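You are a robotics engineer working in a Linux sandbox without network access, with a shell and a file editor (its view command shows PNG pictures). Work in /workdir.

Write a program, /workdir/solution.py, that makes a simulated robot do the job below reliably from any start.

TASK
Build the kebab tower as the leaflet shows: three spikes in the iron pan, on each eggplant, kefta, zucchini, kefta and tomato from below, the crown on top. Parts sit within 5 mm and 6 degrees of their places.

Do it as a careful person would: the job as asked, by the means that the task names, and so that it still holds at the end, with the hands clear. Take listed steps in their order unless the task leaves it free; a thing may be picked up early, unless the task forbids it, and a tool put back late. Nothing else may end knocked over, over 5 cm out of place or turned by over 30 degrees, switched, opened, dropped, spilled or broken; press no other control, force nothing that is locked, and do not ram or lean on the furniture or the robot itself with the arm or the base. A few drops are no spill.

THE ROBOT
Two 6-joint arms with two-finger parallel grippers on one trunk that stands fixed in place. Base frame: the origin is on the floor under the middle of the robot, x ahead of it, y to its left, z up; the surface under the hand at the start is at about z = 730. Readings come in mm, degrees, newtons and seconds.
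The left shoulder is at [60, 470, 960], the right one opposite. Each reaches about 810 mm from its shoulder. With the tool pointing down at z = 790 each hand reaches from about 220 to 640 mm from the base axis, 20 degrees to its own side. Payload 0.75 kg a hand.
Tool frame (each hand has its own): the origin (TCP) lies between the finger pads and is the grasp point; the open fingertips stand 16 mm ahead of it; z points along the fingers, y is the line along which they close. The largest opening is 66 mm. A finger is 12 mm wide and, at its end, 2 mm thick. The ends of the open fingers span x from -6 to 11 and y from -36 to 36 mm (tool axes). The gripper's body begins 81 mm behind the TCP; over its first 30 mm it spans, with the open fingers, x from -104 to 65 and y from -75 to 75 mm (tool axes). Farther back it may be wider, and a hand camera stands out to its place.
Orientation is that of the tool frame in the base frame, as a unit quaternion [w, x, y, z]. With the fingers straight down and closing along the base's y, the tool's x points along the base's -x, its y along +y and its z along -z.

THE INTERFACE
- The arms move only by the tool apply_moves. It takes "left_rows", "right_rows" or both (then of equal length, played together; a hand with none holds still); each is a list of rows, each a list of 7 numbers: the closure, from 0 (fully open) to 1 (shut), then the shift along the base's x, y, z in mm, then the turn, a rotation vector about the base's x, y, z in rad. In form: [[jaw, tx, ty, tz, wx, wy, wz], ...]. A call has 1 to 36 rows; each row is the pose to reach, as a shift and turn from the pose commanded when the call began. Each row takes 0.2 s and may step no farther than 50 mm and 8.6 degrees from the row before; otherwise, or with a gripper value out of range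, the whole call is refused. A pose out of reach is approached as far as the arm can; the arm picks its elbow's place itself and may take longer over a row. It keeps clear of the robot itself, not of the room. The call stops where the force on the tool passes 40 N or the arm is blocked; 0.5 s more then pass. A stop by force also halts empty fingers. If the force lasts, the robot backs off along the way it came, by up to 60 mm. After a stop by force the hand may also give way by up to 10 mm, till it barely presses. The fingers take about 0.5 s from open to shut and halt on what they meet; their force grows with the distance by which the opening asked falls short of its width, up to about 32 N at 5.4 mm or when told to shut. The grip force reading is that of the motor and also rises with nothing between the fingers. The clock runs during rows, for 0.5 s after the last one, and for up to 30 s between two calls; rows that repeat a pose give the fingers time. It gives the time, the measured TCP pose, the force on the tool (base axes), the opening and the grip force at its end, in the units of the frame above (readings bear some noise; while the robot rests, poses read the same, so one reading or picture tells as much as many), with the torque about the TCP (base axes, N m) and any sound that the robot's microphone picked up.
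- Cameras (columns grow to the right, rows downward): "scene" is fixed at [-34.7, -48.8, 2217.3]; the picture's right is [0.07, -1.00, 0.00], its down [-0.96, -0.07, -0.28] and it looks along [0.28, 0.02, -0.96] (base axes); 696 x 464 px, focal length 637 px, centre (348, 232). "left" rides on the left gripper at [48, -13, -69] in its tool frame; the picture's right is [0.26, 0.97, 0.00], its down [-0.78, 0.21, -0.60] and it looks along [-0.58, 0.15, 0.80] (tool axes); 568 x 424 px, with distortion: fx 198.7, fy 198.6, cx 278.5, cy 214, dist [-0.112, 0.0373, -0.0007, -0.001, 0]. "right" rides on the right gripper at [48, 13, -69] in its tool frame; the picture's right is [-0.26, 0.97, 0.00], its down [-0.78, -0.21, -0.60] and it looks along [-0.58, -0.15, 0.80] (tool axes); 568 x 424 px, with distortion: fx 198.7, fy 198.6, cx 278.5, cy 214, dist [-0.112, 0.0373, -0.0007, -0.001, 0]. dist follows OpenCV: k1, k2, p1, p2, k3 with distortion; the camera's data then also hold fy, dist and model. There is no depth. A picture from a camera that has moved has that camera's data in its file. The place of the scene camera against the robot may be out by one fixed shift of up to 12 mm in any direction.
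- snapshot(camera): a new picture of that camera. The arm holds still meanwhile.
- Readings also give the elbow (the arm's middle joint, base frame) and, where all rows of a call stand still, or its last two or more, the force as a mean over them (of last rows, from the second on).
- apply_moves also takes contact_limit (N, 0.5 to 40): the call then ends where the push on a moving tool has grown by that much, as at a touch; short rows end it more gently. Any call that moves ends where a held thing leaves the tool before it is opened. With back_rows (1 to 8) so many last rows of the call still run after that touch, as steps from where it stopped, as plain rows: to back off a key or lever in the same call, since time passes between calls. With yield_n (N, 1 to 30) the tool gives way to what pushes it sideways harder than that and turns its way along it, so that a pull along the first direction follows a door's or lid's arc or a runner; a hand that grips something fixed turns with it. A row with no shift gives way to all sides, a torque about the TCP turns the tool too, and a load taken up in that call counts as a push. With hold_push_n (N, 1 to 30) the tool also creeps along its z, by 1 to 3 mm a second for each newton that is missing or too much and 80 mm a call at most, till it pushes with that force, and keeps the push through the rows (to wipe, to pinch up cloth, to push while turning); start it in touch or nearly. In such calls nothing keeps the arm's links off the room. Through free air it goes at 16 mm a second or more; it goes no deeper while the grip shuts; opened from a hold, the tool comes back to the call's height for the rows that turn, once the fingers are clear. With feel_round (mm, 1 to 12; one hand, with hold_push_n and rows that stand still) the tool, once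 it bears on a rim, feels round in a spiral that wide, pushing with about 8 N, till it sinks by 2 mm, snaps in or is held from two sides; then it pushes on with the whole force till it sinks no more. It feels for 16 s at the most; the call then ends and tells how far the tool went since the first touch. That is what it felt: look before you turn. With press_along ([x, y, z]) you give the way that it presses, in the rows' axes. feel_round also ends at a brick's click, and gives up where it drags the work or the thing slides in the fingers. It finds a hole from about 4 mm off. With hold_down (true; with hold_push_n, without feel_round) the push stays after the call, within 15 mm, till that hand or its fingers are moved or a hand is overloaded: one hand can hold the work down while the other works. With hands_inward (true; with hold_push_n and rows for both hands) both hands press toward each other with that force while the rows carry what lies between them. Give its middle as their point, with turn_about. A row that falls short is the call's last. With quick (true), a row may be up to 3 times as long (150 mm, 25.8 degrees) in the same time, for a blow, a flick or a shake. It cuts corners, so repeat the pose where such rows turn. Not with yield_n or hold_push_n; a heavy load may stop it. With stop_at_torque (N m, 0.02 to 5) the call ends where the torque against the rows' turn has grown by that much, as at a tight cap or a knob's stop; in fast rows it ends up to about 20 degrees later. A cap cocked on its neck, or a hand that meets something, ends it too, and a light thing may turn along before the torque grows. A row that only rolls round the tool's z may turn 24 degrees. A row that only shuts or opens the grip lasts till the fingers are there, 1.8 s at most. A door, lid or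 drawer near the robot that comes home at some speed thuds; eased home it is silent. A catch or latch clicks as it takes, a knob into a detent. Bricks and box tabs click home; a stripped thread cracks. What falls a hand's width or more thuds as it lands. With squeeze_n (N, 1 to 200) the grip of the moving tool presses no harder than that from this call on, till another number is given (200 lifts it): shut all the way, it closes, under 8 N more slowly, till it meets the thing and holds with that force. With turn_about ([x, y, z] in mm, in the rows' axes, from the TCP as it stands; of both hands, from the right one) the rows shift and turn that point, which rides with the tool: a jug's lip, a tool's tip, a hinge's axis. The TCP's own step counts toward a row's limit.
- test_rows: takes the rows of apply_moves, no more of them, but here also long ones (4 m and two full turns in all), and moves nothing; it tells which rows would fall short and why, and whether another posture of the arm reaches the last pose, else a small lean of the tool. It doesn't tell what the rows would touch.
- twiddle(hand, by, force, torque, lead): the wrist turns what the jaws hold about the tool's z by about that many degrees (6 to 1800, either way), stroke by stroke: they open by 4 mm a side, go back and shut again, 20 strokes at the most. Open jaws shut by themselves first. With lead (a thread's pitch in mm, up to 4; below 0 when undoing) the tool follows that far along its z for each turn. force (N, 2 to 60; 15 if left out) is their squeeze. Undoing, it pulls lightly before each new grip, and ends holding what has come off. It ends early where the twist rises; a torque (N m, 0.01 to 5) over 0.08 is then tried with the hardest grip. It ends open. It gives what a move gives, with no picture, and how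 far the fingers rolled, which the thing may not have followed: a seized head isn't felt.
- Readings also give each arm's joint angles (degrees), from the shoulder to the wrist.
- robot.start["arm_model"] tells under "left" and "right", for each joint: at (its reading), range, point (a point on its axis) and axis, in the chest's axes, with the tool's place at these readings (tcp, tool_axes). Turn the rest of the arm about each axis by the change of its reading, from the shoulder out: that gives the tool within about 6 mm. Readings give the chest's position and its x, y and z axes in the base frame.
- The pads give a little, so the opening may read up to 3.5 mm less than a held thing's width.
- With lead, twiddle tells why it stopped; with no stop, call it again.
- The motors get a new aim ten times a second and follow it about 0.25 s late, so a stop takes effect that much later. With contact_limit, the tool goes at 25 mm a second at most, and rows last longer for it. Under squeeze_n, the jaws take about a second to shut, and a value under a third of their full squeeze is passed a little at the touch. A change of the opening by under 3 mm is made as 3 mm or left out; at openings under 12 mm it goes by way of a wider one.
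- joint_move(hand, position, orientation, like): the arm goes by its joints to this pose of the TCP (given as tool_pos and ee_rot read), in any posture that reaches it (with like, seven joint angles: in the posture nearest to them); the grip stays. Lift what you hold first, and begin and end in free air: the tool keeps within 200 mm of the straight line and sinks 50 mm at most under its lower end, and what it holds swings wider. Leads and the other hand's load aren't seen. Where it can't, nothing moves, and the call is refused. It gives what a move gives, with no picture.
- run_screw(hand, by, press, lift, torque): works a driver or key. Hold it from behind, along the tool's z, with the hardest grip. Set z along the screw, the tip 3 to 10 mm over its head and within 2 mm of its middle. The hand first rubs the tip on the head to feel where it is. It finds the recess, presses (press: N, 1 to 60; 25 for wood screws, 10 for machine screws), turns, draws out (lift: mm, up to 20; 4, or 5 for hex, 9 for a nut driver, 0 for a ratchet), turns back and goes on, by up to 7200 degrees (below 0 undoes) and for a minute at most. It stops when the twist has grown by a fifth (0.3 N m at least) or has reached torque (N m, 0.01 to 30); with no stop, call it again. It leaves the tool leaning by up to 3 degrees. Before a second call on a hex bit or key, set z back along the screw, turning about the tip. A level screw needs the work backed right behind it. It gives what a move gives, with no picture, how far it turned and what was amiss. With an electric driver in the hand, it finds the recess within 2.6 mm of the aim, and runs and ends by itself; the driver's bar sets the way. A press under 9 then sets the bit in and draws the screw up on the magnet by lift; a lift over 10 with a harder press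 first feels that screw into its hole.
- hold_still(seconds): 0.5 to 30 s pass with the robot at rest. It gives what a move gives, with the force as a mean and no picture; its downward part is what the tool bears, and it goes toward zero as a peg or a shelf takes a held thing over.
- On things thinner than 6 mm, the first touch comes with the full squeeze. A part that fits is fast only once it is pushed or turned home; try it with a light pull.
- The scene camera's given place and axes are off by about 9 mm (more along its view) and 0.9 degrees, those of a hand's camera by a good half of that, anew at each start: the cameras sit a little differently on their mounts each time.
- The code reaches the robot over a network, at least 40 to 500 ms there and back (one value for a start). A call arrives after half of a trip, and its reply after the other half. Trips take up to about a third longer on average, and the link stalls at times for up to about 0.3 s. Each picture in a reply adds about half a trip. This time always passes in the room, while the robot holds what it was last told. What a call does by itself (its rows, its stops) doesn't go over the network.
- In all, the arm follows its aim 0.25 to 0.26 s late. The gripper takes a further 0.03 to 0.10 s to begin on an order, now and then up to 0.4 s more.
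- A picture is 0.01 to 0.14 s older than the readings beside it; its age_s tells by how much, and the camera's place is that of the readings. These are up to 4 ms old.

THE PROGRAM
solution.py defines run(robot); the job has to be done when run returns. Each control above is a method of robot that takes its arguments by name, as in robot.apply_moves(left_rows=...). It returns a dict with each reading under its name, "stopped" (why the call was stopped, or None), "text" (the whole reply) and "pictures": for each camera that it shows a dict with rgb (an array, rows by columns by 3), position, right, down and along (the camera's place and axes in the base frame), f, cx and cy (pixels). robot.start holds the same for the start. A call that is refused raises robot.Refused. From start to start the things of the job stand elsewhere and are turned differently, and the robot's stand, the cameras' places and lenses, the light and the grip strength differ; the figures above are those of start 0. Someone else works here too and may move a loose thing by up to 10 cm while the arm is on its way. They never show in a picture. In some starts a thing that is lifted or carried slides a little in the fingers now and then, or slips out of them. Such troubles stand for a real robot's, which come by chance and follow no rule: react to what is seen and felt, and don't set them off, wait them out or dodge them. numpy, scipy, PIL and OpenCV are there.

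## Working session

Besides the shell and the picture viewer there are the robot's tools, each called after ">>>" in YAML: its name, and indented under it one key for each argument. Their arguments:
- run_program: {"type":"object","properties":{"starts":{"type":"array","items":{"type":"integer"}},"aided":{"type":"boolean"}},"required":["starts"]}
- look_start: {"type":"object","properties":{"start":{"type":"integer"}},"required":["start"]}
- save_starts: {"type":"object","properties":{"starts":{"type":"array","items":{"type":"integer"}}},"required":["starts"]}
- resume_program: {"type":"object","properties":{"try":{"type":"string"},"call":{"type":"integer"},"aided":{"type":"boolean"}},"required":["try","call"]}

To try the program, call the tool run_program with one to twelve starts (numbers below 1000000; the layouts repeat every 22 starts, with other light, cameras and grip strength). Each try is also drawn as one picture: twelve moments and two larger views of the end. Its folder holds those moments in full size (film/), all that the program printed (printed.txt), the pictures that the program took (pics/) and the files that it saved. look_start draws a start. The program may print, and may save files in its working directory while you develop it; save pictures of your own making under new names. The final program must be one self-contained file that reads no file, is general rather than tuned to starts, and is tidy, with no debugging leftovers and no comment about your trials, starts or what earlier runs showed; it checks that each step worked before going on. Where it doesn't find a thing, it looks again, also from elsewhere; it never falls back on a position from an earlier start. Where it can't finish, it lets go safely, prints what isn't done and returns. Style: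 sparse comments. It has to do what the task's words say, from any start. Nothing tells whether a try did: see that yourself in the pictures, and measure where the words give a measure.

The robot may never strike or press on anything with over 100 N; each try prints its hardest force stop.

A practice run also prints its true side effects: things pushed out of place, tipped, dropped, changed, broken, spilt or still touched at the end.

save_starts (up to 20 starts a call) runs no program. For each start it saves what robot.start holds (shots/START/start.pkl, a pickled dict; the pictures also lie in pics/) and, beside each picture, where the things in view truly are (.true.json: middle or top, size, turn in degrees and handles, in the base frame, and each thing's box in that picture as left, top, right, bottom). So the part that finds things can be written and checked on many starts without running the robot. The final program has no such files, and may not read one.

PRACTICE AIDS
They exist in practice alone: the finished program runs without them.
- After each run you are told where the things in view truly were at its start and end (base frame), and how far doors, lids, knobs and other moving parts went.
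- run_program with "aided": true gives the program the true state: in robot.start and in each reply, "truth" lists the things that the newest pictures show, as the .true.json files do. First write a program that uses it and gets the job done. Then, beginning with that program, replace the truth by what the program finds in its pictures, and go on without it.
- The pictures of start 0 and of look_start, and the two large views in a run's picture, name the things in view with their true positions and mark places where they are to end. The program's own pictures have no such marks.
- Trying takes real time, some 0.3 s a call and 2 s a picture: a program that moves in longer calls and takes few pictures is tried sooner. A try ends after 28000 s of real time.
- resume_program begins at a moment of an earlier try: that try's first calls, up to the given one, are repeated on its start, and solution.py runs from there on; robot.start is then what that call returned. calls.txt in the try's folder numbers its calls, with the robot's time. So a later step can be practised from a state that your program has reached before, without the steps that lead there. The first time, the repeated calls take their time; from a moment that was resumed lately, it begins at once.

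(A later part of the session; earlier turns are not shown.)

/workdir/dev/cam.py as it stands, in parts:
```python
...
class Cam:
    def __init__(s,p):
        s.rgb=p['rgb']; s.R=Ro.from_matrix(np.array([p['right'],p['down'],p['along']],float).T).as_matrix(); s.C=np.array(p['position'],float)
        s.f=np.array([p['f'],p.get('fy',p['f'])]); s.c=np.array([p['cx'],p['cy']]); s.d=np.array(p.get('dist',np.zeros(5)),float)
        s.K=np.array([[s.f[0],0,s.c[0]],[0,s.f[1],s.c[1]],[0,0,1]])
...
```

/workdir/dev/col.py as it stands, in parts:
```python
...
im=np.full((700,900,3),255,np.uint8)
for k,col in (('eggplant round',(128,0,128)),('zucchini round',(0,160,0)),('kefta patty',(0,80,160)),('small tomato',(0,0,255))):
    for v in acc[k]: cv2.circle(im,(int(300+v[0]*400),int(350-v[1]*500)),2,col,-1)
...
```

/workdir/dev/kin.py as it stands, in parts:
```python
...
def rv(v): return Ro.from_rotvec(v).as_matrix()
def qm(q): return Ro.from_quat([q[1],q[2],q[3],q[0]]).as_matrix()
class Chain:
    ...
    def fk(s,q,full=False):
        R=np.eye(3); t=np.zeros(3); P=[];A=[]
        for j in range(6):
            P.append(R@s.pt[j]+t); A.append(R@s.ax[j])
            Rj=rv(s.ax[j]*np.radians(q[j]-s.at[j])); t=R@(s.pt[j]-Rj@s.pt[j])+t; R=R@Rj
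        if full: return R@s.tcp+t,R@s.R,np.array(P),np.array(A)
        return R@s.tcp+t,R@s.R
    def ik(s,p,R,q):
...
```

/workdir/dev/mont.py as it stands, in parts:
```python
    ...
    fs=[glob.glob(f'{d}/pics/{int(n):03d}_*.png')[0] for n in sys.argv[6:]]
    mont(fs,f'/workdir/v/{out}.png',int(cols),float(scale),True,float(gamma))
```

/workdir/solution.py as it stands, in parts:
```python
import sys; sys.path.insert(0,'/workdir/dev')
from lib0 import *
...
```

View /workdir/v/a.png

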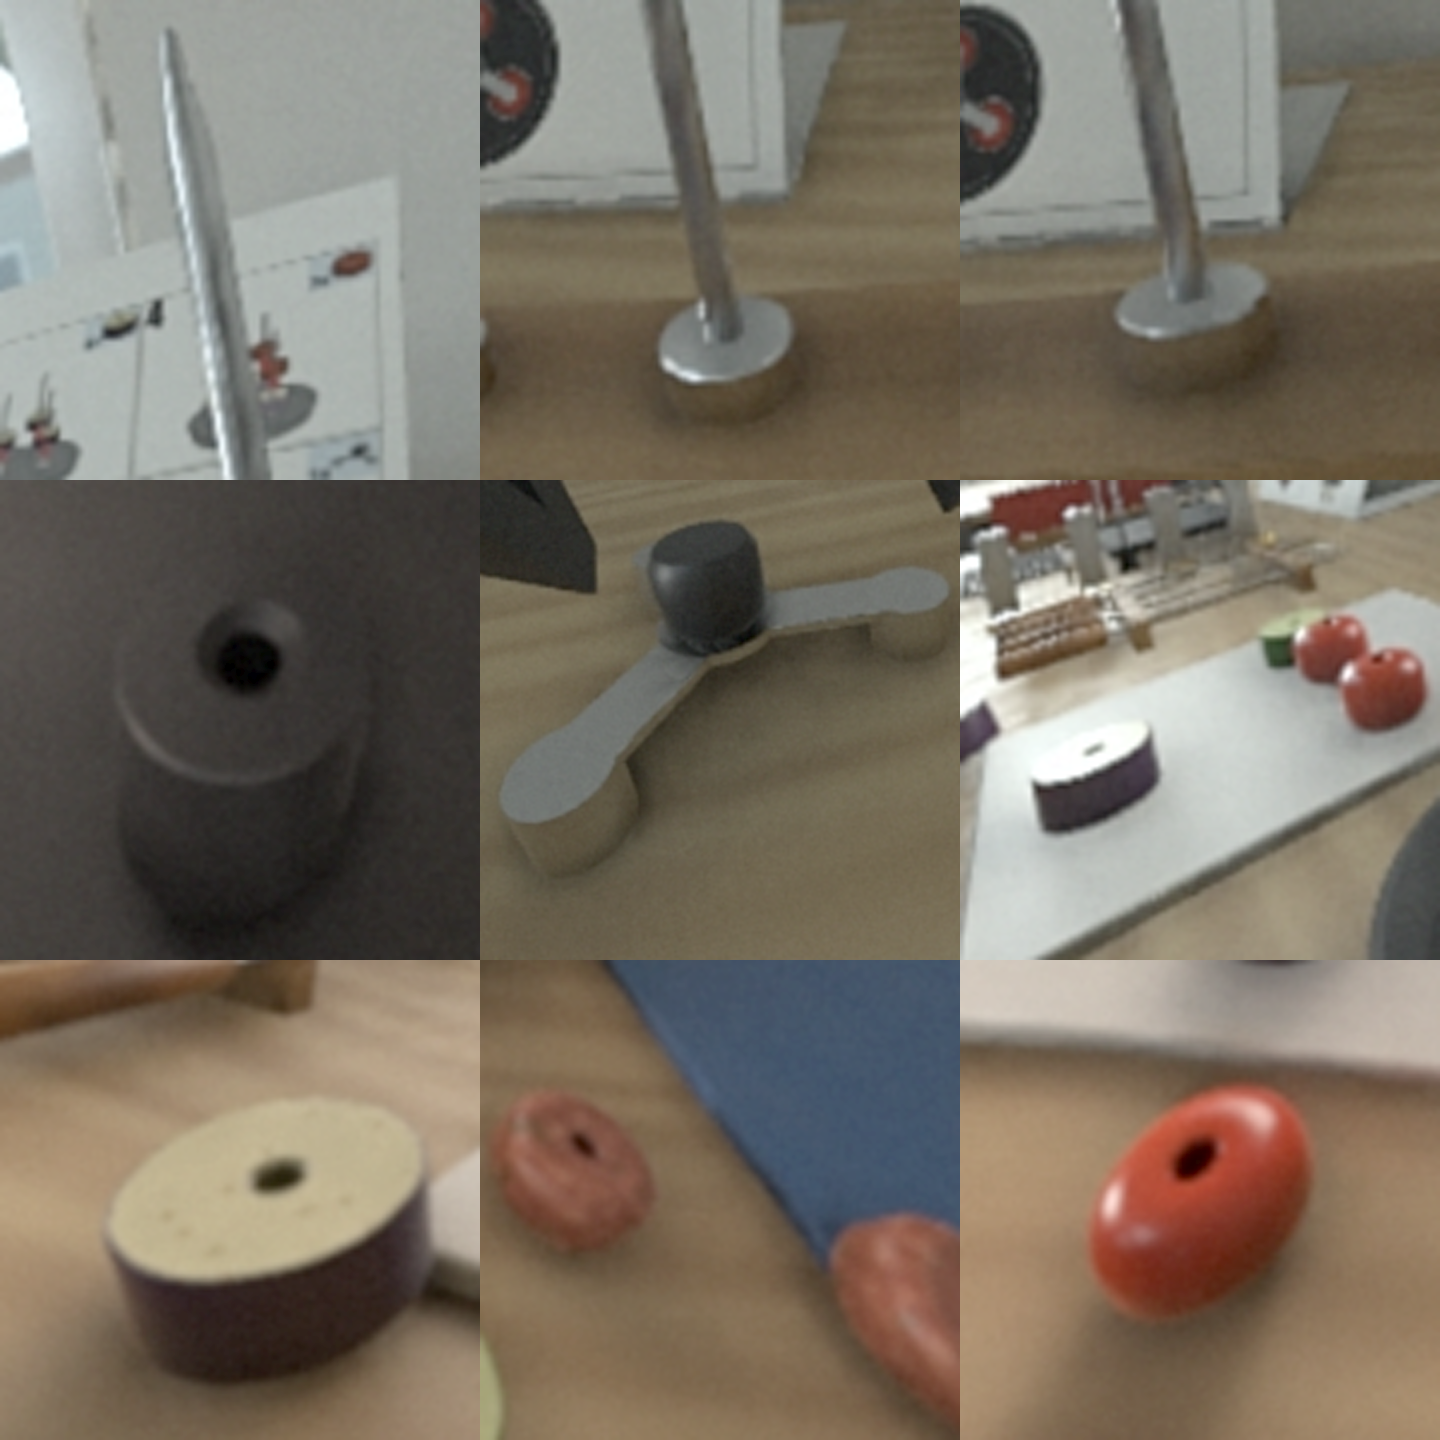

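```bash
cd /workdir; mkdir -p src; cat > src/a_head.py <<'EOF'
"""Builds the kebab tower with two tilted hands: one works while the other watches from the side."""
import cv2
import numpy as np
from scipy import ndimage
from scipy.optimize import least_squares
from scipy.spatial import ConvexHull
from scipy.spatial.transform import Rotation

TABLE = 730.0
UP = np.array([0.0, 0.0, 1.0])
norm = np.linalg.norm


def rot(vector):
    return Rotation.from_rotvec(vector).as_matrix()


def turn_of(matrix):
    return Rotation.from_matrix(matrix).as_rotvec()


def spin(degrees):
    return rot(UP * np.radians(degrees))


def unit(v):
    return v / np.maximum(norm(v, axis=-1, keepdims=True), 1e-9)


def bearing(v):
    return np.degrees(np.arctan2(v[1], v[0]))


def wrap(angle, period=360):
    return (angle + period / 2) % period - period / 2


def gap(a, b):
    return norm(a[:2] - b[:2])


def grid(*axes):
    return np.stack(np.meshgrid(*axes, indexing="ij"), -1).reshape(-1, len(axes)).astype(float)


def span(half, step):
    return np.arange(-int(half / step), int(half / step) + 1) * step
EOF
cat > src/b_shapes.py <<'EOF'
# ---------------------------------------------------------------- shapes

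class Solid:
    """A convex piece. A flat one (facing given) shows from that side only and hides nothing."""

    def __init__(self, points, facing=None, hides=True, weight=1.0):
        self.points, self.facing, self.weight = np.asarray(points, float), facing, weight
        self.planes = None
        if hides and facing is None:
            self.planes = np.unique(ConvexHull(self.points).equations.round(4), axis=0)


def turned(profile, at=(0, 0), **options):
    sides = 6 * int(2 + np.sqrt(max(r for r, _ in profile)))
    a = np.linspace(0, 2 * np.pi, sides, endpoint=False)
    rings = [np.c_[at[0] + r * np.cos(a), at[1] + r * np.sin(a), np.full(sides, z)] for r, z in profile]
    return Solid(np.vstack(rings), **options)


def disc(r, z, at=(0, 0), side=1, weight=1.0):
    return turned([(r, z)], at, facing=UP * side, weight=weight)


def rounded(radius, half, across, down):
    a = np.radians(np.linspace(0, 90, 6))
    upper = list(zip(radius - across + across * np.cos(a), half - down + down * np.sin(a)))
    return upper + [(r, -z) for r, z in upper]


def food_shape(profile, cut):
    half = max(z for _, z in profile)
    solids = [turned(profile)]
    for side in (1, -1):
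        solids.append(disc(4.2, side * half, side=side))
        if cut:
            solids.append(disc(profile[0][0] - 0.5, side * half, side=side))
    return solids


FOOD = {"eggplant": (23.3, 11), "zucchini": (20, 10), "kefta": (22, 12), "tomato": (19, 15)}
SOCKET_RADIUS, SOCKET_TOP = 55.0, 30.0
CORNERS = np.array([spin(a) @ [SOCKET_RADIUS, 0, 0] for a in (0, 120, 240)])

SHAPES = {
    "eggplant": food_shape([(23.3, -11), (23.3, 11)], True),
    "zucchini": food_shape([(20, -10), (20, 10)], True),
    "kefta": food_shape(rounded(22, 12, 9, 9), False),
    "tomato": food_shape(rounded(19, 15, 12, 13), False),
}


class Body:
    def __init__(self, kind, p, R=None, solids=None, margin=0.0):
        self.kind, self.margin = kind, margin
        self.p, self.R = np.array(p, float), np.eye(3) if R is None else R
        self.solids = SHAPES[kind] if solids is None else solids

    def copy(self):
        return Body(self.kind, self.p, self.R, self.solids, self.margin)

    def at(self, local):
        return np.asarray(local, float) @ self.R.T + self.p

    def nudge(self, step):
        self.p, self.R = self.p + step[:3], rot(step[3:]) @ self.R

    @property
    def axis(self):
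        return self.R[:, 2]

    @property
    def lean(self):
        return np.degrees(np.arccos(min(1.0, abs(self.R[2, 2]))))

    def hides(self, eye, points, margin):
        start, rays = (eye - self.p) @ self.R, (points - eye) @ self.R
        hidden = np.zeros(len(points), bool)
        for solid in self.solids:
            if solid.planes is not None:
                slope = rays @ solid.planes[:, :3].T
                room = margin - solid.planes[:, 3] - solid.planes[:, :3] @ start
                t = room / np.where(np.abs(slope) < 1e-9, 1e-9, slope)
                enter = np.where(slope < 0, t, 0).max(1)
                hidden |= (enter < np.where(slope >= 0, t, 1).min(1)) & (enter < 1)
        return hidden
EOF
cat > src/c_view.py <<'EOF'
# ---------------------------------------------------------------- pictures and model fitting

def sample(image, uv):
    flat = uv.reshape(-1, 2).astype(np.float32)
    padded = np.zeros((-(-len(flat) // 1024) * 1024, 2), np.float32)
    padded[:len(flat)] = flat
    values = cv2.remap(image, padded.reshape(-1, 1024, 2), None, cv2.INTER_LINEAR, borderMode=cv2.BORDER_REPLICATE)
    return values.reshape(len(padded), -1)[:len(flat)].reshape(uv.shape[:-1] + image.shape[2:])


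class View:
    """A picture with its camera's pose and the things known to stand in the way."""

    def __init__(self, picture):
        self.C = np.array(picture["position"], float)
        self.R = Rotation.from_matrix(np.c_[picture["right"], picture["down"], picture["along"]]).as_matrix()
        self.f = np.array([picture["f"], picture.get("fy", picture["f"])])
        self.c = np.array([picture["cx"], picture["cy"]]) - PIXEL
        self.dist = np.array(picture.get("dist", np.zeros(5)), float)
        self.rgb = np.asarray(picture["rgb"])
        self.size = np.array(self.rgb.shape[1::-1])
        self.screens = []
        level = np.log(cv2.GaussianBlur(self.rgb.astype(np.float32), (0, 0), 0.7) + 6)
        r, g, b = cv2.split(level)
        self.tint = cv2.merge([r - g, g - b, (r + g + b) / 3])
        r, g, b = cv2.split(np.log(cv2.GaussianBlur(self.rgb.astype(np.float32), (0, 0), 0.8) + 30))
        tone = cv2.merge([(r + g + b) / 3, 2.0 * (r - g), 1.5 * (g - b)])
        self.slopes = [cv2.Sobel(tone, -1, *d, scale=1 / 8) for d in ((1, 0), (0, 1))]

    def nudge(self, step, pivot):
        turn = rot(step[3:])
        self.C, self.R = pivot + turn @ (self.C - pivot) + step[:3], turn @ self.R

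    def lens(self, Y):
        z = np.maximum(Y[..., 2], 1e-3)
        x, y = Y[..., 0] / z, Y[..., 1] / z
        k1, k2, p1, p2, k3 = self.dist
        r = np.minimum(x * x + y * y, 25)
        g = 1 + r * (k1 + r * (k2 + r * k3))
        uv = [x * g + 2 * p1 * x * y + p2 * (r + 2 * x * x), y * g + p1 * (r + 2 * y * y) + 2 * p2 * x * y]
        return np.stack(uv, -1) * self.f + self.c

    def project(self, X):
        return self.lens((X - self.C) @ self.R)

    def sees(self, X, border=4):
        uv = self.project(X)
        return ((X - self.C) @ self.R[:, 2] > 5) & (uv > border).all(-1) & (uv < self.size - 1 - border).all(-1)

    def clear(self, X, others=()):
        free = self.sees(X)
        for body in [*self.screens, *others]:
            free[free] = ~body.hides(self.C, X[free], body.margin)
        return free

    def slope(self, uv, normals):
        return sample(self.slopes[0], uv) * normals[..., :1] + sample(self.slopes[1], uv) * normals[..., 1:]

    def edginess(self, uv, normals):
        """0..1: how surely an edge with this normal runs through these pixels."""
        gx, gy = sample(self.slopes[0], uv), sample(self.slopes[1], uv)
        across = ((gx * normals[..., :1] + gy * normals[..., 1:]) ** 2).sum(-1)
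        along = ((gx * normals[..., 1:] - gy * normals[..., :1]) ** 2).sum(-1)
        strength = np.sqrt(np.maximum(across - 2 * along, 0))
        return strength / (strength + 0.04)


PIXEL = 0.0


def outline(view, body, others=(), step=2.5):
    """Visible contour points of a body, their outward normals in the picture and their weights."""
    parts = [np.zeros((0, 7))]
    for solid in body.solids:
        X = body.at(solid.points)
        if solid.weight == 0 or solid.facing is not None and (body.R @ solid.facing) @ unit(view.C - X[0]) < 0.12:
            continue
        Y = (X - view.C) @ view.R
        X, Y = X[Y[:, 2] > 5], Y[Y[:, 2] > 5]
        if len(X) < 3:
            continue
        hull = cv2.convexHull((Y[:, :2] / Y[:, 2:]).astype(np.float32), returnPoints=False)[:, 0]
        loop = X[np.r_[hull, hull[0]]]
        arc = np.r_[0, np.cumsum(norm(np.diff(unit(loop - view.C), axis=0), axis=1))] * view.f[0]
        marks = np.linspace(0, arc[-1], max(8, int(arc[-1] / step)), endpoint=False)
        here, ahead, behind = (np.stack([np.interp((marks + d) % arc[-1], arc, c) for c in loop.T], 1) for d in (0, 1, -1))
        tangent = unit(view.project(ahead) - view.project(behind))
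        parts.append(np.c_[here, tangent[:, 1], -tangent[:, 0], np.full(len(here), solid.weight), np.zeros(len(here))])
    table = np.vstack(parts)
    table = table[view.clear(table[:, :3], [o for o in others if o is not body])]
    table = table[~body.hides(view.C, table[:, :3], -0.5)]
    return table[:, :3], table[:, 3:5], table[:, 5]


def seek(views, body, steps, others=(), penalty=0.0):
    """Moves the body by that one of the steps (shift and turn) which puts its contour best on edges."""
    score, total = np.zeros(len(steps)), 1e-6
    turns = rot(steps[:, 3:])
    for view in views:
        X, normals, weights = outline(view, body, others, step=4)
        keep = slice(None, None, 1 + len(X) // 250)
        X, normals, weights = X[keep], normals[keep], weights[keep]
        if len(X):
            moved = (X - body.p) @ turns.transpose(0, 2, 1) + body.p + steps[:, None, :3]
            score += view.edginess(view.project(moved), normals) @ weights
            total += weights.sum()
    best = np.argmax(score / total - penalty)
    body.nudge(steps[best])
    return score[best] / total


def edge_offsets(view, X, normals, reach):
    """For each contour point: how far along its normal the nearest good edge lies, and how good it is."""
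    offsets = span(reach + 0.5, 0.5)
    line = view.project(X)[:, None] + normals[:, None] * offsets[:, None]
    strength = norm(view.slope(line, normals[:, None]), axis=-1)
    left, middle, right = strength[:, :-2], strength[:, 1:-1], strength[:, 2:]
    peaks = np.where((middle >= left) & (middle > right), np.sqrt(middle), 0) * np.exp(-0.7 * (offsets[1:-1] / reach) ** 2)
    best, rows = peaks.argmax(1), np.arange(len(X))
    a, b, c = left[rows, best], middle[rows, best], right[rows, best]
    fine = np.clip(0.5 * (a - c) / np.minimum(a - 2 * b + c, -1e-9), -0.5, 0.5)
    quality = view.edginess(line[rows, best + 1], normals) * (peaks[rows, best] > 0)
    return offsets[best + 1] + 0.5 * fine, quality


def doubt(shift, rise, lean, yaw):
    return np.array([shift, shift, rise, *np.radians([lean, lean, yaw])]) + 1e-6


def refine(views, free, others=(), loose=(), reaches=(5, 4, 3, 2, 2)):
    """Fits bodies to the edges in the views. free and loose pair bodies and views with the doubt in their poses."""
    movers = [m for m, _ in (*free, *loose)]
    bodies = [b for b, _ in free] + list(others)
    stiffness = np.concatenate([d for _, d in (*free, *loose)]) ** -2.0
    moved = np.zeros(len(stiffness))
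    pivot = bodies[0].p.copy()
    for reach in reaches:
        rows, misses, trust = [np.zeros((0, len(moved)))], [np.zeros(0)], [np.zeros(0)]
        for view in views:
            for body in bodies:
                if not (body in movers or view in movers):
                    continue
                X, normals, weights = outline(view, body, bodies)
                if len(X) < 5:
                    continue
                uv = view.project(X)
                g = np.stack([((view.project(X + 0.1 * e) - uv) * normals).sum(1) * 10 for e in np.eye(3)], 1)
                J = np.zeros((len(X), len(moved)))
                for mover, about, sign in ((body, body.p, 1), (view, pivot, -1)):
                    if mover in movers:
                        k = 6 * movers.index(mover)
                        J[:, k:k + 6] = sign * np.c_[g, np.cross(X - about, g)]
                miss, quality = edge_offsets(view, X, normals, reach)
                rows.append(J), misses.append(miss), trust.append(weights * quality)
        J, miss, trust = np.vstack(rows), np.concatenate(misses), np.concatenate(trust)
        step = np.zeros(len(moved))
        for width in (reach, reach / 2, reach / 3, reach / 3):
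            w = trust / (1 + ((miss - J @ step) / width) ** 2) ** 2
            step = np.linalg.solve(J.T @ (J * w[:, None]) + np.diag(stiffness), J.T @ (w * miss) - stiffness * moved)
        moved += step
        for mover, part in zip(movers, step.reshape(-1, 6)):
            mover.nudge(part) if isinstance(mover, Body) else mover.nudge(part, pivot)


def support(view, body, others=(), least=12):
    """The share of a body's visible contour that lies on edges."""
    X, normals, weights = outline(view, body, others)
    if len(X) < least:
        return 0.0
    miss, quality = edge_offsets(view, X, normals, 2)
    return np.average(np.minimum(quality / 0.35, 1) * (np.abs(miss) < 1.3), weights=weights)
EOF
cat > src/d_find.py <<'EOF'
# ---------------------------------------------------------------- finding things on the table

AREA = (np.arange(215, 800, 2.0), np.arange(-660, 520, 2.0))
MAP = grid(*AREA).reshape(len(AREA[0]), len(AREA[1]), 2)


class Plan:
    """A view laid flat on a level plane, in colours relative to the table's wood."""

    def __init__(self, view, height):
        self.X = np.dstack([MAP, np.full(MAP.shape[:2], TABLE + height)])
        coarse = self.X[::2, ::2].reshape(-1, 3)
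        seen = view.clear(coarse) & (unit(view.C - coarse)[:, 2] > 0.35)
        self.seen = np.kron(seen.reshape(self.X[::2, ::2].shape[:2]), np.ones((2, 2)))[:MAP.shape[0], :MAP.shape[1]]
        self.seen = self.seen.astype(np.float32)
        self.red, self.yellow, self.light = cv2.split(sample(view.tint, view.project(self.X)) - wood(view))

    def like(self, red, yellow, red_spread, yellow_spread):
        return np.exp(-((self.red - red) / red_spread) ** 2 - ((self.yellow - yellow) / yellow_spread) ** 2)

    def mean(self, values, inner, outer):
        reach = span(outer, 2)
        r = np.hypot(*np.meshgrid(reach, reach))
        kernel = ((r >= inner) & (r <= outer)).astype(np.float32)
        share = cv2.filter2D(self.seen, -1, kernel / kernel.sum())
        return cv2.filter2D((values * self.seen).astype(np.float32), -1, kernel / kernel.sum()) / (share + 0.1) * 1.1

    def peaks(self, score, least, apart):
        top = (score == ndimage.maximum_filter(score, int(apart) | 1)) & (score > least) & (self.seen > 0)
        return self.X[top][np.argsort(-score[top])]


def wood(view):
    X = grid(np.arange(250, 800, 8), np.arange(-600, 600, 8), [TABLE])
    tints = sample(view.tint, view.project(X[view.sees(X)]))
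    woody = (tints[:, 0] > 0.08) & (tints[:, 0] < 0.36) & (tints[:, 1] > 0.22) & (tints[:, 1] < 0.55) & (tints[:, 2] > 3.5)
    return np.median(tints[woody], 0) if woody.sum() > 60 else np.array([0.21, 0.33, 4.6], np.float32)


def colours(view, body, others=()):
    """The tints of the visible face of a convex body, relative to wood."""
    X = body.at(body.solids[0].points)
    X = np.vstack([body.p + (X - body.p) * k for k in (0.35, 0.6, 0.85)])
    toward = unit(view.C - body.p)
    X = X + np.outer(28 - (X - body.p) @ toward, toward) * 0
    X = X[view.clear(X, others)]
    return sample(view.tint, view.project(X)) - wood(view) if len(X) else np.zeros((0, 3))


def food_kind(view, body, others=()):
    tints = colours(view, body, others)
    if len(tints) < 20:
        return None
    red, yellow = np.median(tints[:, :2], 0)
    green = np.mean(tints[:, 1] - tints[:, 0]) / 2
    if red > 0.17 and green > -0.36:
        return "kefta" if green < -0.1 and red < 0.55 and yellow > -0.3 else "eggplant" if yellow < -0.3 else None
    if red > 0.17:
        return "tomato" if yellow > -0.3 else "eggplant"
    return "zucchini" if green > 0.075 else "eggplant"


def food_marks(view):
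    plan = Plan(view, 14)
    skin = plan.light < -0.3
    marks = {
        "eggplant": np.maximum(plan.like(-0.14, -0.07, 0.07, 0.12), skin * plan.like(0.1, -0.55, 0.22, 0.2)),
        "zucchini": np.maximum(plan.like(-0.23, 0.0, 0.08, 0.14), (plan.red < -0.28) * (plan.yellow > -0.15)),
        "kefta": plan.like(0.33, -0.1, 0.17, 0.14),
        "tomato": np.clip((plan.red - 0.4) / 0.2, 0, 1) * (plan.yellow > -0.3),
    }
    found = []
    for kind, mark in marks.items():
        radius = FOOD[kind][0]
        score = plan.mean(mark, 0, 0.85 * radius) - plan.mean(mark, 1.5 * radius, 2 * radius)
        found += [(kind, X) for X in plan.peaks(score, 0.25, 21)[:12]]
    return found


def fit_food(view, kind, X, others=()):
    body = Body(kind, X)
    seek([view], body, grid(span(9, 1.5), span(9, 1.5), [0], [0], [0], [0]), others)
    refine([view], [(body, doubt(10, 3, 8, 0))], others)
    return support(view, body, others), body


def find_food(view, near=None):
    fits = [fit_food(view, kind, X) for kind, X in food_marks(view) if near is None or gap(X, near) < 130]
    found = []
    for score, body in sorted(fits, key=lambda f: -f[0]):
        if score > 0.55 and food_kind(view, body) == body.kind and all(gap(body.p, f.p) > 30 for f in found):
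            body.score = score
            found.append(body)
    return found
EOF
cat > dev/util.py <<'EOF'
import sys,glob,pickle,json,time
sys.path.insert(0,'/workdir/dev')
import numpy as np, cv2
np.set_printoptions(precision=2,suppress=True,linewidth=200)
def load(upto='z'):
    import types
    m=types.ModuleType('S')
    for f in sorted(glob.glob('/workdir/src/*.py')):
        if f.split('/')[-1][0]<=upto: exec(compile(open(f).read(),f,'exec'),m.__dict__)
    return m
def draw(S,view,bodies,scale=2,gamma=0.7,crop=None,flip=True,text=None,screens=False):
    im=cv2.resize(view.rgb[...,::-1].copy(),None,fx=scale,fy=scale,interpolation=cv2.INTER_CUBIC)
    im=(255*(im/255.)**gamma).astype(np.uint8)
    cols={'eggplant':(255,0,255),'zucchini':(0,255,0),'kefta':(255,255,0),'tomato':(0,255,255)}
    for b in list(bodies)+(list(view.screens) if screens else []):
        sc=view.screens
        if b in sc: view.screens=[]
        X,n,w=S.outline(view,b,bodies if b not in sc else ()); view.screens=sc
        for u in (view.project(X)+.5)*scale-.5: cv2.circle(im,(int(u[0]*8),int(u[1]*8)),5 if scale<3 else 8,cols.get(b.kind,(0,0,255)),-1,cv2.LINE_AA,3)
    if crop is not None:
        c,h=crop; u=view.project(np.array(c,float))*scale; h=int(h*scale); u=np.clip(u,-h,3000).astype(int)
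        im=cv2.copyMakeBorder(im,2*h,3000,2*h,3000,0)[u[1]+h:u[1]+3*h,u[0]+h:u[0]+3*h]
    if flip and view.size[0]==568: im=im[::-1,::-1]
    im=im.copy()
    if text: cv2.putText(im,text,(4,14),0,0.45,(0,255,255),1)
    return im
def sheet(ims,out,cols):
    H=max(i.shape[0] for i in ims); W=max(i.shape[1] for i in ims)
    ims=[cv2.copyMakeBorder(i,0,H-i.shape[0],0,W-i.shape[1],0) for i in ims]
    while len(ims)%cols: ims.append(np.zeros_like(ims[0]))
    cv2.imwrite(f'/workdir/v/{out}.png',np.vstack([np.hstack(ims[i:i+cols]) for i in range(0,len(ims),cols)]))
def log(run): return pickle.load(open(glob.glob(f'/workdir/runs/{run}*/log.pkl')[0],'rb'))
def truth(s):
    T={}
    for c in ['scene','left','right']:
        for th in json.load(open(f'/workdir/shots/{s%22}/pics/000_{c}.true.json'))['things']: T[(th['name'],tuple(th['centre']))]=th
    return list(T.values())
EOF
cat > dev/t1.py <<'EOF'
from util import *
S=load(); ims=[]
for run in ('006_start10','006_start13'):
  for t,x in log(run):
    if t!='cal': continue
    v=S.View(x['pic']); t0=time.time(); F=S.find_food(v)
    print(x['cam'],round(time.time()-t0,2),[(b.kind[:3],*b.p.round().astype(int).tolist(),round(b.lean),round(float(b.score),2)) for b in F])
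    ims.append(draw(S,v,F,1))
sheet(ims[0:22:2]+ims[-1:],'a',3)
EOF
python3 dev/t1.py | cut -c1-260
```

```text
right 0.21 [('kef', 499, -432, 744, 2, 1.0), ('kef', 305, -473, 747, 5, 1.0), ('kef', 357, -367, 747, 3, 0.85)]
right 0.24 [('kef', 501, -430, 745, 1, 1.0), ('kef', 261, -234, 743, 3, 0.97), ('kef', 709, -235, 744, 4, 0.76), ('kef', 359, -365, 745, 2, 0.74)]
right 0.22 [('kef', 278, -225, 744, 1, 0.94), ('kef', 759, -222, 744, 3, 0.93), ('kef', 302, -41, 743, 2, 0.88), ('kef', 327, -484, 745, 8, 0.85), ('kef', 533, -442, 744, 3, 0.79), ('kef', 382, -374, 745, 1, 0.72)]
right 0.23 [('kef', 280, -225, 744, 1, 0.98), ('egg', 541, 203, 742, 3, 0.77), ('kef', 306, -43, 743, 4, 0.75), ('kef', 536, -441, 745, 7, 0.7), ('kef', 383, -372, 745, 8, 0.61)]
right 0.29 [('kef', 308, -44, 742, 7, 0.92), ('kef', 282, -224, 744, 2, 0.89), ('egg', 545, 198, 742, 3, 0.68), ('egg', 286, 93, 743, 9, 0.64), ('zuc', 352, 256, 744, 3, 0.63), ('zuc', 463, 203, 744, 5, 0.59), ('zuc', 421, 261, 744, 3, 0.58)]
right 0.22 [('kef', 302, -48, 742, 7, 0.66)]
right 0.21 [('kef', 306, -34, 742, 4, 0.81), ('egg', 547, 225, 743, 14, 0.63)]
right 0.29 [('egg', 542, 206, 742, 4, 0.65), ('egg', 285, 97, 743, 5, 0.62), ('zuc', 458, 208, 744, 5, 0.56), ('zuc', 348, 255, 744, 5, 0.56)]
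right 0.18 [('zuc', 442, 199, 743, 14, 0.89), ('kef', 583, -464, 743, 9, 0.69)]
right 0.21 [('kef', 277, -219, 743, 2, 0.98), ('kef', 542, -432, 745, 4, 0.64), ('kef', 299, -41, 743, 6, 0.62)]
right 0.21 [('kef', 307, -475, 745, 3, 1.0), ('kef', 501, -434, 744, 2, 1.0), ('kef', 360, -369, 746, 2, 0.95), ('kef', 260, -234, 743, 2, 0.95), ('kef', 286, -64, 743, 7, 0.71), ('kef', 710, -237, 744, 0, 0.58)]
left 0.25 [('egg', 579, 230, 743, 6, 1.0), ('egg', 282, 379, 741, 5, 1.0), ('tom', 382, 423, 741, 1, 0.98), ('zuc', 369, 298, 745, 4, 0.95), ('zuc', 444, 301, 745, 6, 0.94), ('tom', 481, 426, 742, 2, 0.92)]
left 0.27 [('zuc', 444, 301, 744, 7, 1.0), ('tom', 384, 424, 741, 2, 1.0), ('egg', 581, 231, 743, 6, 0.98), ('zuc', 368, 298, 746, 6, 0.97), ('egg', 283, 380, 741, 4, 0.96), ('zuc', 490, 226, 745, 8, 0.94), ('tom', 483, 429, 743, 3, 0.9), ('tom', 607, 124, 744
left 0.28 [('zuc', 344, 310, 741, 5, 1.0), ('egg', 273, 117, 746, 11, 0.93), ('zuc', 454, 242, 743, 7, 0.79), ('zuc', 412, 308, 743, 10, 0.79), ('egg', 264, 381, 743, 7, 0.68), ('egg', 530, 236, 743, 10, 0.65)]
left 0.25 [('zuc', 345, 313, 740, 4, 0.97), ('egg', 271, 117, 748, 12, 0.97), ('zuc', 455, 245, 742, 7, 0.86), ('tom', 555, 154, 743, 3, 0.81), ('zuc', 414, 312, 742, 9, 0.79), ('kef', 726, -217, 743, 1, 0.78), ('tom', 357, 423, 743, 4, 0.78)]
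left 0.27 [('zuc', 346, 314, 744, 4, 0.97), ('zuc', 417, 316, 743, 4, 0.85), ('egg', 271, 116, 745, 12, 0.84), ('tom', 559, 157, 743, 2, 0.82), ('zuc', 459, 247, 743, 4, 0.79), ('kef', 294, -45, 745, 4, 0.76), ('kef', 254, -297, 744, 4, 0.67), ('egg', 537, 243
left 0.24 [('egg', 280, 123, 745, 13, 0.98), ('kef', 730, -196, 744, 1, 0.91), ('zuc', 458, 255, 742, 7, 0.75), ('zuc', 418, 322, 741, 8, 0.74), ('kef', 306, -35, 745, 3, 0.68), ('tom', 559, 168, 744, 1, 0.66), ('egg', 534, 252, 743, 7, 0.6)]
left 0.23 [('egg', 279, 132, 749, 16, 0.98), ('zuc', 414, 324, 744, 4, 0.77), ('zuc', 452, 256, 743, 9, 0.63), ('egg', 533, 253, 743, 8, 0.55)]
left 0.19 [('kef', 721, -175, 744, 3, 0.84), ('kef', 392, -414, 744, 4, 0.58)]
left 0.23 [('zuc', 352, 342, 738, 6, 0.85), ('zuc', 455, 275, 743, 7, 0.56)]
left 0.21 [('egg', 285, 128, 749, 14, 0.99), ('zuc', 353, 326, 738, 5, 0.98), ('zuc', 420, 326, 741, 8, 0.75), ('zuc', 461, 260, 742, 7, 0.72)]
left 0.27 [('zuc', 436, 296, 743, 5, 1.0), ('zuc', 362, 294, 744, 5, 0.99), ('tom', 376, 417, 743, 1, 0.97), ('egg', 567, 225, 743, 5, 0.96), ('egg', 278, 376, 739, 4, 0.96), ('egg', 287, 73, 745, 7, 0.75), ('zuc', 481, 223, 744, 6, 0.66)]
right 0.21 [('kef', 296, -77, 744, 2, 1.0), ('kef', 450, -425, 743, 3, 0.95), ('kef', 704, -289, 744, 3, 0.93), ('kef', 356, -397, 743, 4, 0.91), ('kef', 332, -194, 745, 3, 0.75)]
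right 0.2 [('kef', 454, -425, 743, 1, 0.98), ('kef', 360, -397, 743, 2, 0.94), ('kef', 435, -263, 745, 5, 0.8), ('zuc', 518, 284, 742, 10, 0.61)]
right 0.2 [('kef', 279, -75, 744, 6, 1.0), ('kef', 337, -388, 742, 5, 0.97), ('kef', 411, -266, 746, 5, 0.91), ('kef', 313, -195, 747, 10, 0.9), ('kef', 668, -288, 744, 2, 0.83)]
right 0.25 [('kef', 414, -267, 747, 3, 1.0), ('kef', 281, -77, 745, 1, 0.88), ('zuc', 607, 307, 746, 5, 0.88), ('kef', 339, -389, 743, 3, 0.85), ('kef', 431, -416, 742, 4, 0.84), ('kef', 316, -195, 747, 5, 0.83)]
right 0.29 [('kef', 283, -75, 744, 1, 0.98), ('egg', 420, 260, 743, 6, 0.94), ('egg', 297, 142, 744, 8, 0.92), ('kef', 319, -193, 746, 4, 0.85), ('tom', 308, 72, 744, 4, 0.83), ('kef', 416, -265, 747, 2, 0.8), ('zuc', 506, 294, 745, 1, 0.75), ('zuc', 610, 316,
right 0.24 [('kef', 412, -265, 749, 6, 0.83), ('egg', 295, 157, 744, 10, 0.81), ('kef', 279, -73, 745, 3, 0.8), ('tom', 307, 80, 744, 3, 0.76), ('kef', 669, -286, 744, 2, 0.72), ('kef', 316, -191, 745, 0, 0.64)]
right 0.2 [('kef', 404, -267, 749, 4, 0.88), ('kef', 275, -79, 746, 4, 0.85), ('kef', 656, -288, 743, 5, 0.83), ('kef', 310, -197, 747, 13, 0.72)]
right 0.23 [('egg', 283, 147, 747, 9, 0.75), ('egg', 410, 272, 743, 10, 0.73), ('tom', 296, 74, 744, 5, 0.72), ('zuc', 606, 319, 745, 6, 0.61)]
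right 0.18 [('kef', 402, -265, 746, 3, 0.92), ('kef', 410, -395, 743, 8, 0.64)]
right 0.18 [('kef', 412, -270, 750, 9, 0.93), ('kef', 282, -79, 745, 5, 0.86), ('kef', 316, -198, 749, 10, 0.86)]
right 0.22 [('kef', 450, -425, 744, 1, 1.0), ('kef', 705, -289, 744, 3, 0.96), ('kef', 356, -397, 743, 0, 0.95), ('kef', 296, -75, 744, 1, 0.91), ('kef', 434, -267, 744, 1, 0.71), ('kef', 332, -193, 745, 2, 0.7)]
left 0.21 [('zuc', 564, 239, 744, 8, 0.98), ('egg', 391, 171, 748, 10, 0.96), ('tom', 321, 416, 741, 3, 0.9), ('egg', 475, 410, 741, 2, 0.88), ('zuc', 569, 332, 743, 19, 0.88)]
left 0.24 [('zuc', 559, 239, 744, 8, 1.0), ('zuc', 466, 215, 744, 7, 0.98), ('egg', 474, 412, 740, 3, 0.95), ('tom', 317, 417, 741, 3, 0.9), ('egg', 387, 169, 745, 10, 0.9), ('tom', 601, 171, 744, 1, 0.76)]
left 0.23 [('tom', 574, 183, 743, 2, 1.0), ('zuc', 450, 227, 743, 3, 0.94), ('egg', 376, 187, 744, 2, 0.92), ('zuc', 535, 246, 743, 3, 0.78), ('zuc', 532, 322, 744, 3, 0.59)]
left 0.26 [('egg', 373, 186, 744, 1, 0.99), ('zuc', 448, 227, 742, 3, 0.97), ('egg', 266, 86, 748, 8, 0.96), ('tom', 283, 10, 746, 3, 0.94), ('tom', 570, 185, 744, 1, 0.75), ('kef', 708, -320, 743, 1, 0.67), ('egg', 450, 398, 743, 7, 0.61)]
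left 0.3 [('tom', 278, 12, 745, 4, 1.0), ('egg', 370, 187, 744, 2, 0.97), ('kef', 263, -139, 745, 6, 0.97), ('zuc', 446, 230, 742, 3, 0.96), ('tom', 570, 186, 743, 2, 0.85), ('egg', 263, 87, 745, 10, 0.81), ('zuc', 531, 251, 742, 4, 0.77), ('kef', 310, -277, 7
left 0.27 [('egg', 270, 89, 748, 8, 0.99), ('zuc', 453, 232, 742, 3, 0.97), ('egg', 377, 190, 746, 4, 0.97), ('tom', 288, 13, 747, 3, 0.89), ('zuc', 536, 254, 743, 2, 0.85), ('tom', 575, 189, 743, 2, 0.81)]
left 0.25 [('egg', 269, 95, 747, 7, 0.99), ('egg', 375, 195, 743, 2, 0.96), ('tom', 288, 22, 748, 3, 0.94), ('zuc', 447, 236, 742, 4, 0.76), ('tom', 564, 192, 743, 2, 0.65), ('zuc', 526, 255, 743, 4, 0.62)]
left 0.21 [('tom', 575, 194, 742, 2, 0.89), ('kef', 709, -296, 744, 2, 0.78), ('kef', 274, -130, 744, 6, 0.6)]
left 0.24 [('egg', 379, 203, 743, 3, 0.95), ('zuc', 448, 244, 743, 4, 0.74), ('zuc', 525, 265, 743, 3, 0.69), ('egg', 439, 412, 742, 5, 0.58)]
left 0.23 [('egg', 274, 92, 748, 8, 0.98), ('egg', 380, 193, 745, 4, 0.96), ('zuc', 455, 236, 742, 5, 0.93), ('tom', 293, 13, 745, 4, 0.72), ('egg', 445, 408, 744, 5, 0.7), ('zuc', 536, 257, 744, 5, 0.57)]
left 0.26 [('zuc', 559, 235, 744, 6, 1.0), ('tom', 319, 413, 742, 1, 0.97), ('egg', 278, 64, 747, 11, 0.92), ('tom', 601, 167, 744, 2, 0.89), ('egg', 470, 405, 743, 1, 0.89), ('egg', 389, 167, 746, 9, 0.88), ('zuc', 564, 328, 743, 18, 0.75)]
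```

```bash
cd /workdir; cat > dev/t2.py <<'EOF'
from util import *
from kin import Chain,qm,rv
from scipy.optimize import least_squares
S=load(); out={}
for run,s in (('006_start10',10),('006_start13',13),('005_start0',0)):
  T=[t for t in truth(s) if 30<t['size'][0]<50]
  KN={'egg':'eggplant','zuc':'zucchini','kef':'kefta','sma':'tomato'}
  B=[S.Body(KN[t['name'][:3]],t['centre']) for t in T]
  flat=[t['tilt']==0 for t in T]
  L=log(run); st=L[0][1]
  for t,x in L:
    if not(isinstance(x,dict) and 'cam' in x) or t=='hand': continue
    v=S.View(x['pic']); F=S.find_food(v); h=x['cam']; r=x['read']
    P=[];U=[]
    for f in F:
        c=[b for b in B if b.kind==f.kind]
        if not c: continue
        b=min(c,key=lambda b:S.gap(b.p,f.p))
        if S.gap(b.p,f.p)<60: P.append(b.p);U.append(v.project(f.p))
    out.setdefault((s,h),dict(ch=Chain(st['arm_model'][h]),V=[],B=B,flat=flat))['V'].append((v,r,np.array(P),np.array(U)))
k=[0,1,3,4,5,6]
res={}
for (s,h),o in out.items():
    ch=o['ch']; V=[x for x in o['V'] if len(x[2])]
    Q=[ch.ik(np.array(r[h+'_tool_pos']),qm(r[h+'_ee_rot']),np.array(r[h+'_joint angles'])[k]) for v,r,_,_ in V]
    Rc=np.mean([qm(r[h+'_ee_rot']).T@v.R for v,r,_,_ in V],0); Rc=S.Rotation.from_matrix(Rc).as_matrix()
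    pc=np.mean([qm(r[h+'_ee_rot']).T@(v.C-r[h+'_tool_pos']) for v,r,_,_ in V],0)
    def pose(x,q):
        p,R=ch.fk(q+x[:6]); return p+R@(pc+x[6:9]),R@rv(np.radians(x[9:12]))@Rc
    def f(x):
        e=[]
        for (v,r,P,U),q in zip(V,Q):
            C,R=pose(x,q); e.append((v.lens((P-C)@R)-U).ravel())
        return np.r_[np.concatenate(e),x[:6]/4,x[6:9]/8,x[9:]/0.6]
    r=least_squares(f,np.zeros(12),loss='soft_l1'); print(s,h,r.x,'res',np.median(abs(r.fun)).round(2))
    bs=[b for b,fl in zip(o['B'],o['flat']) if fl]; res[s,h]=[]
    for (v,rd,P,U),q in zip(V,Q):
        v.C,v.R=pose(r.x,q); C0,R0=v.C.copy(),v.R.copy()
        vis=[b for b in bs if v.sees(b.p,15) and S.support(v,b)>0.5]
        if len(vis)<3: continue
        vis=[b.copy() for b in vis]
        S.refine([v],[(b,S.doubt(.3,.3,.1,.1)) for b in vis],loose=[(v,S.doubt(5,5,2,2))],reaches=(3,2,2,2))
        print('   ',len(vis),q.round(),v.C-C0,np.degrees(S.turn_of(v.R@R0.T)),np.mean([S.support(v,b) for b in vis]).round(2))
        res[s,h].append((q,v.C,v.R,len(vis),rd))
    res[s,h]=dict(V=res[s,h],x=r.x,pc=pc,Rc=Rc,ch=ch)
pickle.dump(res,open('dev/cal.pkl','wb'))
EOF
python3 dev/t2.py
```

```text
10 right [-0.82 -1.49  1.39  3.37 -1.77  1.71  1.7   2.51  6.19  0.   -0.46  0.03] res 0.58
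    3 [ 15.  -1. 112.   1.  69.  -1.] [ 0.74 -0.05 -0.56] [-0.28  0.03  0.17] 1.0
    6 [ 15.  -1. 112.   1.  69. -51.] [ 1.59 -0.74  0.23] [-0.01  0.21  0.08] 0.84
    5 [ 44.   9. 100.  -1.  72.  50.] [ 1.49  0.7  -0.11] [-0.05  0.4  -0.04] 0.92
    5 [44.  9. 99.  1. 72. -0.] [2.22 0.9  0.81] [-0.11  0.57  0.03] 0.94
    7 [ 43.   9.  99.   1.  72. -51.] [-1.43  1.97  2.7 ] [-0.47 -0.09  0.12] 0.84
    3 [ 45.  -4. 120.  -2.  40.   2.] [-0.34  1.85  3.29] [-0.32  0.36 -0.15] 0.85
    6 [ 50.   8. 112.  -0.  22.  -0.] [-0.73  0.62  0.81] [-0.13  0.02 -0.04] 0.85
    4 [ 45.   7. 118.   0.  45.   1.] [1.27 0.91 1.84] [-0.2   0.53  0.13] 0.9
    6 [ 19. -11. 115.   1.  78.  -0.] [ 2.93 -2.17  1.84] [ 0.16  0.3  -0.02] 0.94
10 left [ 2.1   0.48 -0.6  -6.13 -0.29  0.95 -1.73 -0.13  1.52  0.12 -0.15 -0.02] res 0.49
    4 [ 16.  -2. 113.   0.  69.  -0.] [-6.   -4.25  0.28] [ 0.82 -0.93  0.21] 0.94
    5 [ 15.  -1. 113.   1.  68. -51.] [-3.95 -2.5   3.8 ] [ 0.69 -0.32  0.16] 0.91
    4 [44. 10. 99. -1. 72. 50.] [-0.87 -1.49  3.47] [ 0.04 -0.17  0.15] 0.98
    4 [44. 10. 99.  1. 71. -0.] [ 3.17 -2.99  5.12] [0.1  0.61 0.57] 0.93
    4 [ 44.  10. 100.   1.  72. -51.] [-1.5  -8.88  2.99] [ 1.46 -0.13  0.58] 0.97
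    5 [ 44.  -4. 120.  -2.  40.   1.] [-4.95 -5.49 -1.6 ] [ 0.81 -0.79  0.46] 0.97
    3 [ 56.   3. 132. -55.  29.  86.] [-4.28 -6.06  2.01] [ 0.41 -0.2   0.59] 0.96
    4 [ 45.   7. 117.   1.  45.   0.] [-0.56 -3.36  4.48] [0.09 0.38 0.6 ] 0.96
    5 [ 19. -12. 116.  -0.  77.   0.] [-4.32 -5.48  2.07] [ 0.97 -0.64  0.26] 0.93
13 right [-0.36  0.94 -0.81 -1.45  1.75 -3.43  1.4   3.19 -1.92  0.02 -0.74 -0.07] res 0.59
    3 [ 45.   9. 100.  -2.  73.  51.] [-0.65  1.33 -2.14] [-0.33 -0.1   0.16] 0.87
    4 [ 44.   9. 100.   1.  71.  -0.] [ 5.3   5.19 -1.56] [-1.2   1.07 -0.03] 0.87
    3 [ 52.  15. 106.  -0.  49.   1.] [ 0.88 -1.58 -1.15] [ 0.21 -0.08  0.16] 0.81
    3 [ 57.   2. 132. -55.  30.  87.] [ 3.48 -0.98 -0.66] [0.06 0.39 0.31] 0.82
    4 [ 19. -11. 115.   0.  77.   1.] [ 1.57  6.08 -1.33] [-0.74  0.3  -0.22] 0.92
13 left [ 0.8   1.41 -0.98 -3.96  0.87  0.27  3.58 -0.44 -1.95 -0.47 -0.6  -0.01] res 0.51
    3 [ 16.  -2. 113.   0.  69.  -0.] [-1.5  -1.01  0.76] [-0.14 -0.08  0.03] 0.95
    6 [ 15.  -1. 113.   1.  68. -51.] [-1.33 -4.26  1.67] [ 0.3  -0.11  0.32] 0.84
    3 [ 44.   9. 100.  -1.  72.  50.] [ 1.03 -1.92  4.63] [-0.01  0.61  0.52] 0.96
    5 [ 44.   9. 100.   1.  71.  -0.] [-1.32 -1.26  0.12] [ 0.2  -0.29  0.41] 0.92
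    6 [ 44.   9. 100.   1.  72. -51.] [-2.42 -2.6  -0.19] [ 0.38 -0.52  0.35] 0.88
    6 [ 45.  -4. 120.  -2.  40.   2.] [-0.66 -2.15 -0.86] [ 0.19 -0.13  0.26] 0.93
    5 [ 51.  15. 106.   0.  48.  -0.] [-0.   -0.46  0.59] [ 0.12 -0.03  0.2 ] 0.86
    4 [ 50.   8. 112.   0.  21.  -1.] [ 0.2  -1.53 -2.61] [-0.21  0.02  0.3 ] 0.85
    4 [ 56.   2. 131. -54.  29.  86.] [-0.43  2.74  5.13] [-0.58  0.84 -0.43] 0.91
    4 [ 45.   7. 118.   0.  45.  -0.] [-0.87 -0.93  0.13] [ 0.25 -0.1   0.4 ] 0.89
    5 [ 19. -11. 115.   0.  77.   0.] [-4.81 -4.08 -1.16] [ 0.25 -0.53  0.42] 0.86
0 left [ 0.1   0.05 -0.37 -0.08  0.32  3.89  5.16 -1.22 -6.04  0.01 -0.56 -0.06] res 0.46
    6 [38. 18. 88.  0. 75. -0.] [ 2.81 -1.57  1.82] [0.4  0.6  0.06] 0.85
    4 [39. 18. 88. -1. 75. 30.] [ 4.64 -3.89  1.27] [0.91 0.94 0.08] 0.85
    7 [ 38.  17.  88.   1.  76. -30.] [ 1.12 -1.34  0.54] [0.17 0.36 0.05] 0.84
    7 [ 38.  17.  88.   1.  75. -61.] [-2.75 -2.02  5.23] [ 0.48 -0.6   0.1 ] 0.8
    5 [ 39.   9. 101.  -2.  55.   2.] [ 2.92 -1.26  2.19] [ 0.34  0.68 -0.04] 0.91
    5 [ 39.   1. 115.  -0.  33.   1.] [0.29 0.08 1.63] [ 0.1   0.37 -0.05] 0.85
    6 [ 39.  12. 110.  -0.  42.   0.] [ 1.73 -1.1   1.28] [ 0.27  0.49 -0.11] 0.88
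    5 [38. 22. 95.  0. 63.  0.] [ 1.97 -1.44  1.53] [ 0.43  0.51 -0.09] 0.87
    3 [ 35.  -3. 125.  -0.  58.   0.] [ 3.35 -1.36  3.51] [ 0.42  0.89 -0.07] 0.81
    4 [ 35.  -3. 126.  -1.  57.  41.] [ 2.8  -1.93  3.6 ] [0.59 0.82 0.06] 0.81
    4 [ 12.   5. 116.   1.  60. -20.] [ 2.94 -1.58  3.94] [ 0.69  0.88 -0.03] 0.89
    3 [  9.  23.  90.   1.  68. -41.] [ 2.78 -3.31  2.94] [ 1.12  0.72 -0.19] 0.85
    5 [  1.  19.  98.  22.  57. -80.] [ 0.89 -1.28  2.32] [ 0.65  0.55 -0.07] 0.88
    5 [49. 35. 67. -1. 78. -0.] [ 1.95 -0.01  1.4 ] [0.03 0.4  0.  ] 0.89
    6 [ 46.  31.  75.  10.  68. -46.] [-1.53 -0.55  2.99] [ 0.22 -0.35  0.01] 0.79
    6 [ 58.  12. 107.  -0.  52.  -0.] [2.85 0.45 1.79] [-0.09  0.58 -0.21] 0.86
    6 [ 67.   9. 114. -29.  44.  68.] [2.3  0.77 3.94] [ 0.05  0.79 -0.2 ] 0.83
    3 [ 72.   2. 140. -75.  40. 122.] [ 1.21 -1.76  4.65] [0.4  0.99 0.11] 0.82
    3 [  31.    5.  162. -167.   32.  173.] [-1.14  4.33  7.44] [ 0.47  1.42 -0.93] 0.81
    4 [ 33.  -2. 150. -98.   6. 105.] [-0.26 -1.7   5.18] [0.78 0.84 0.33] 0.72
```

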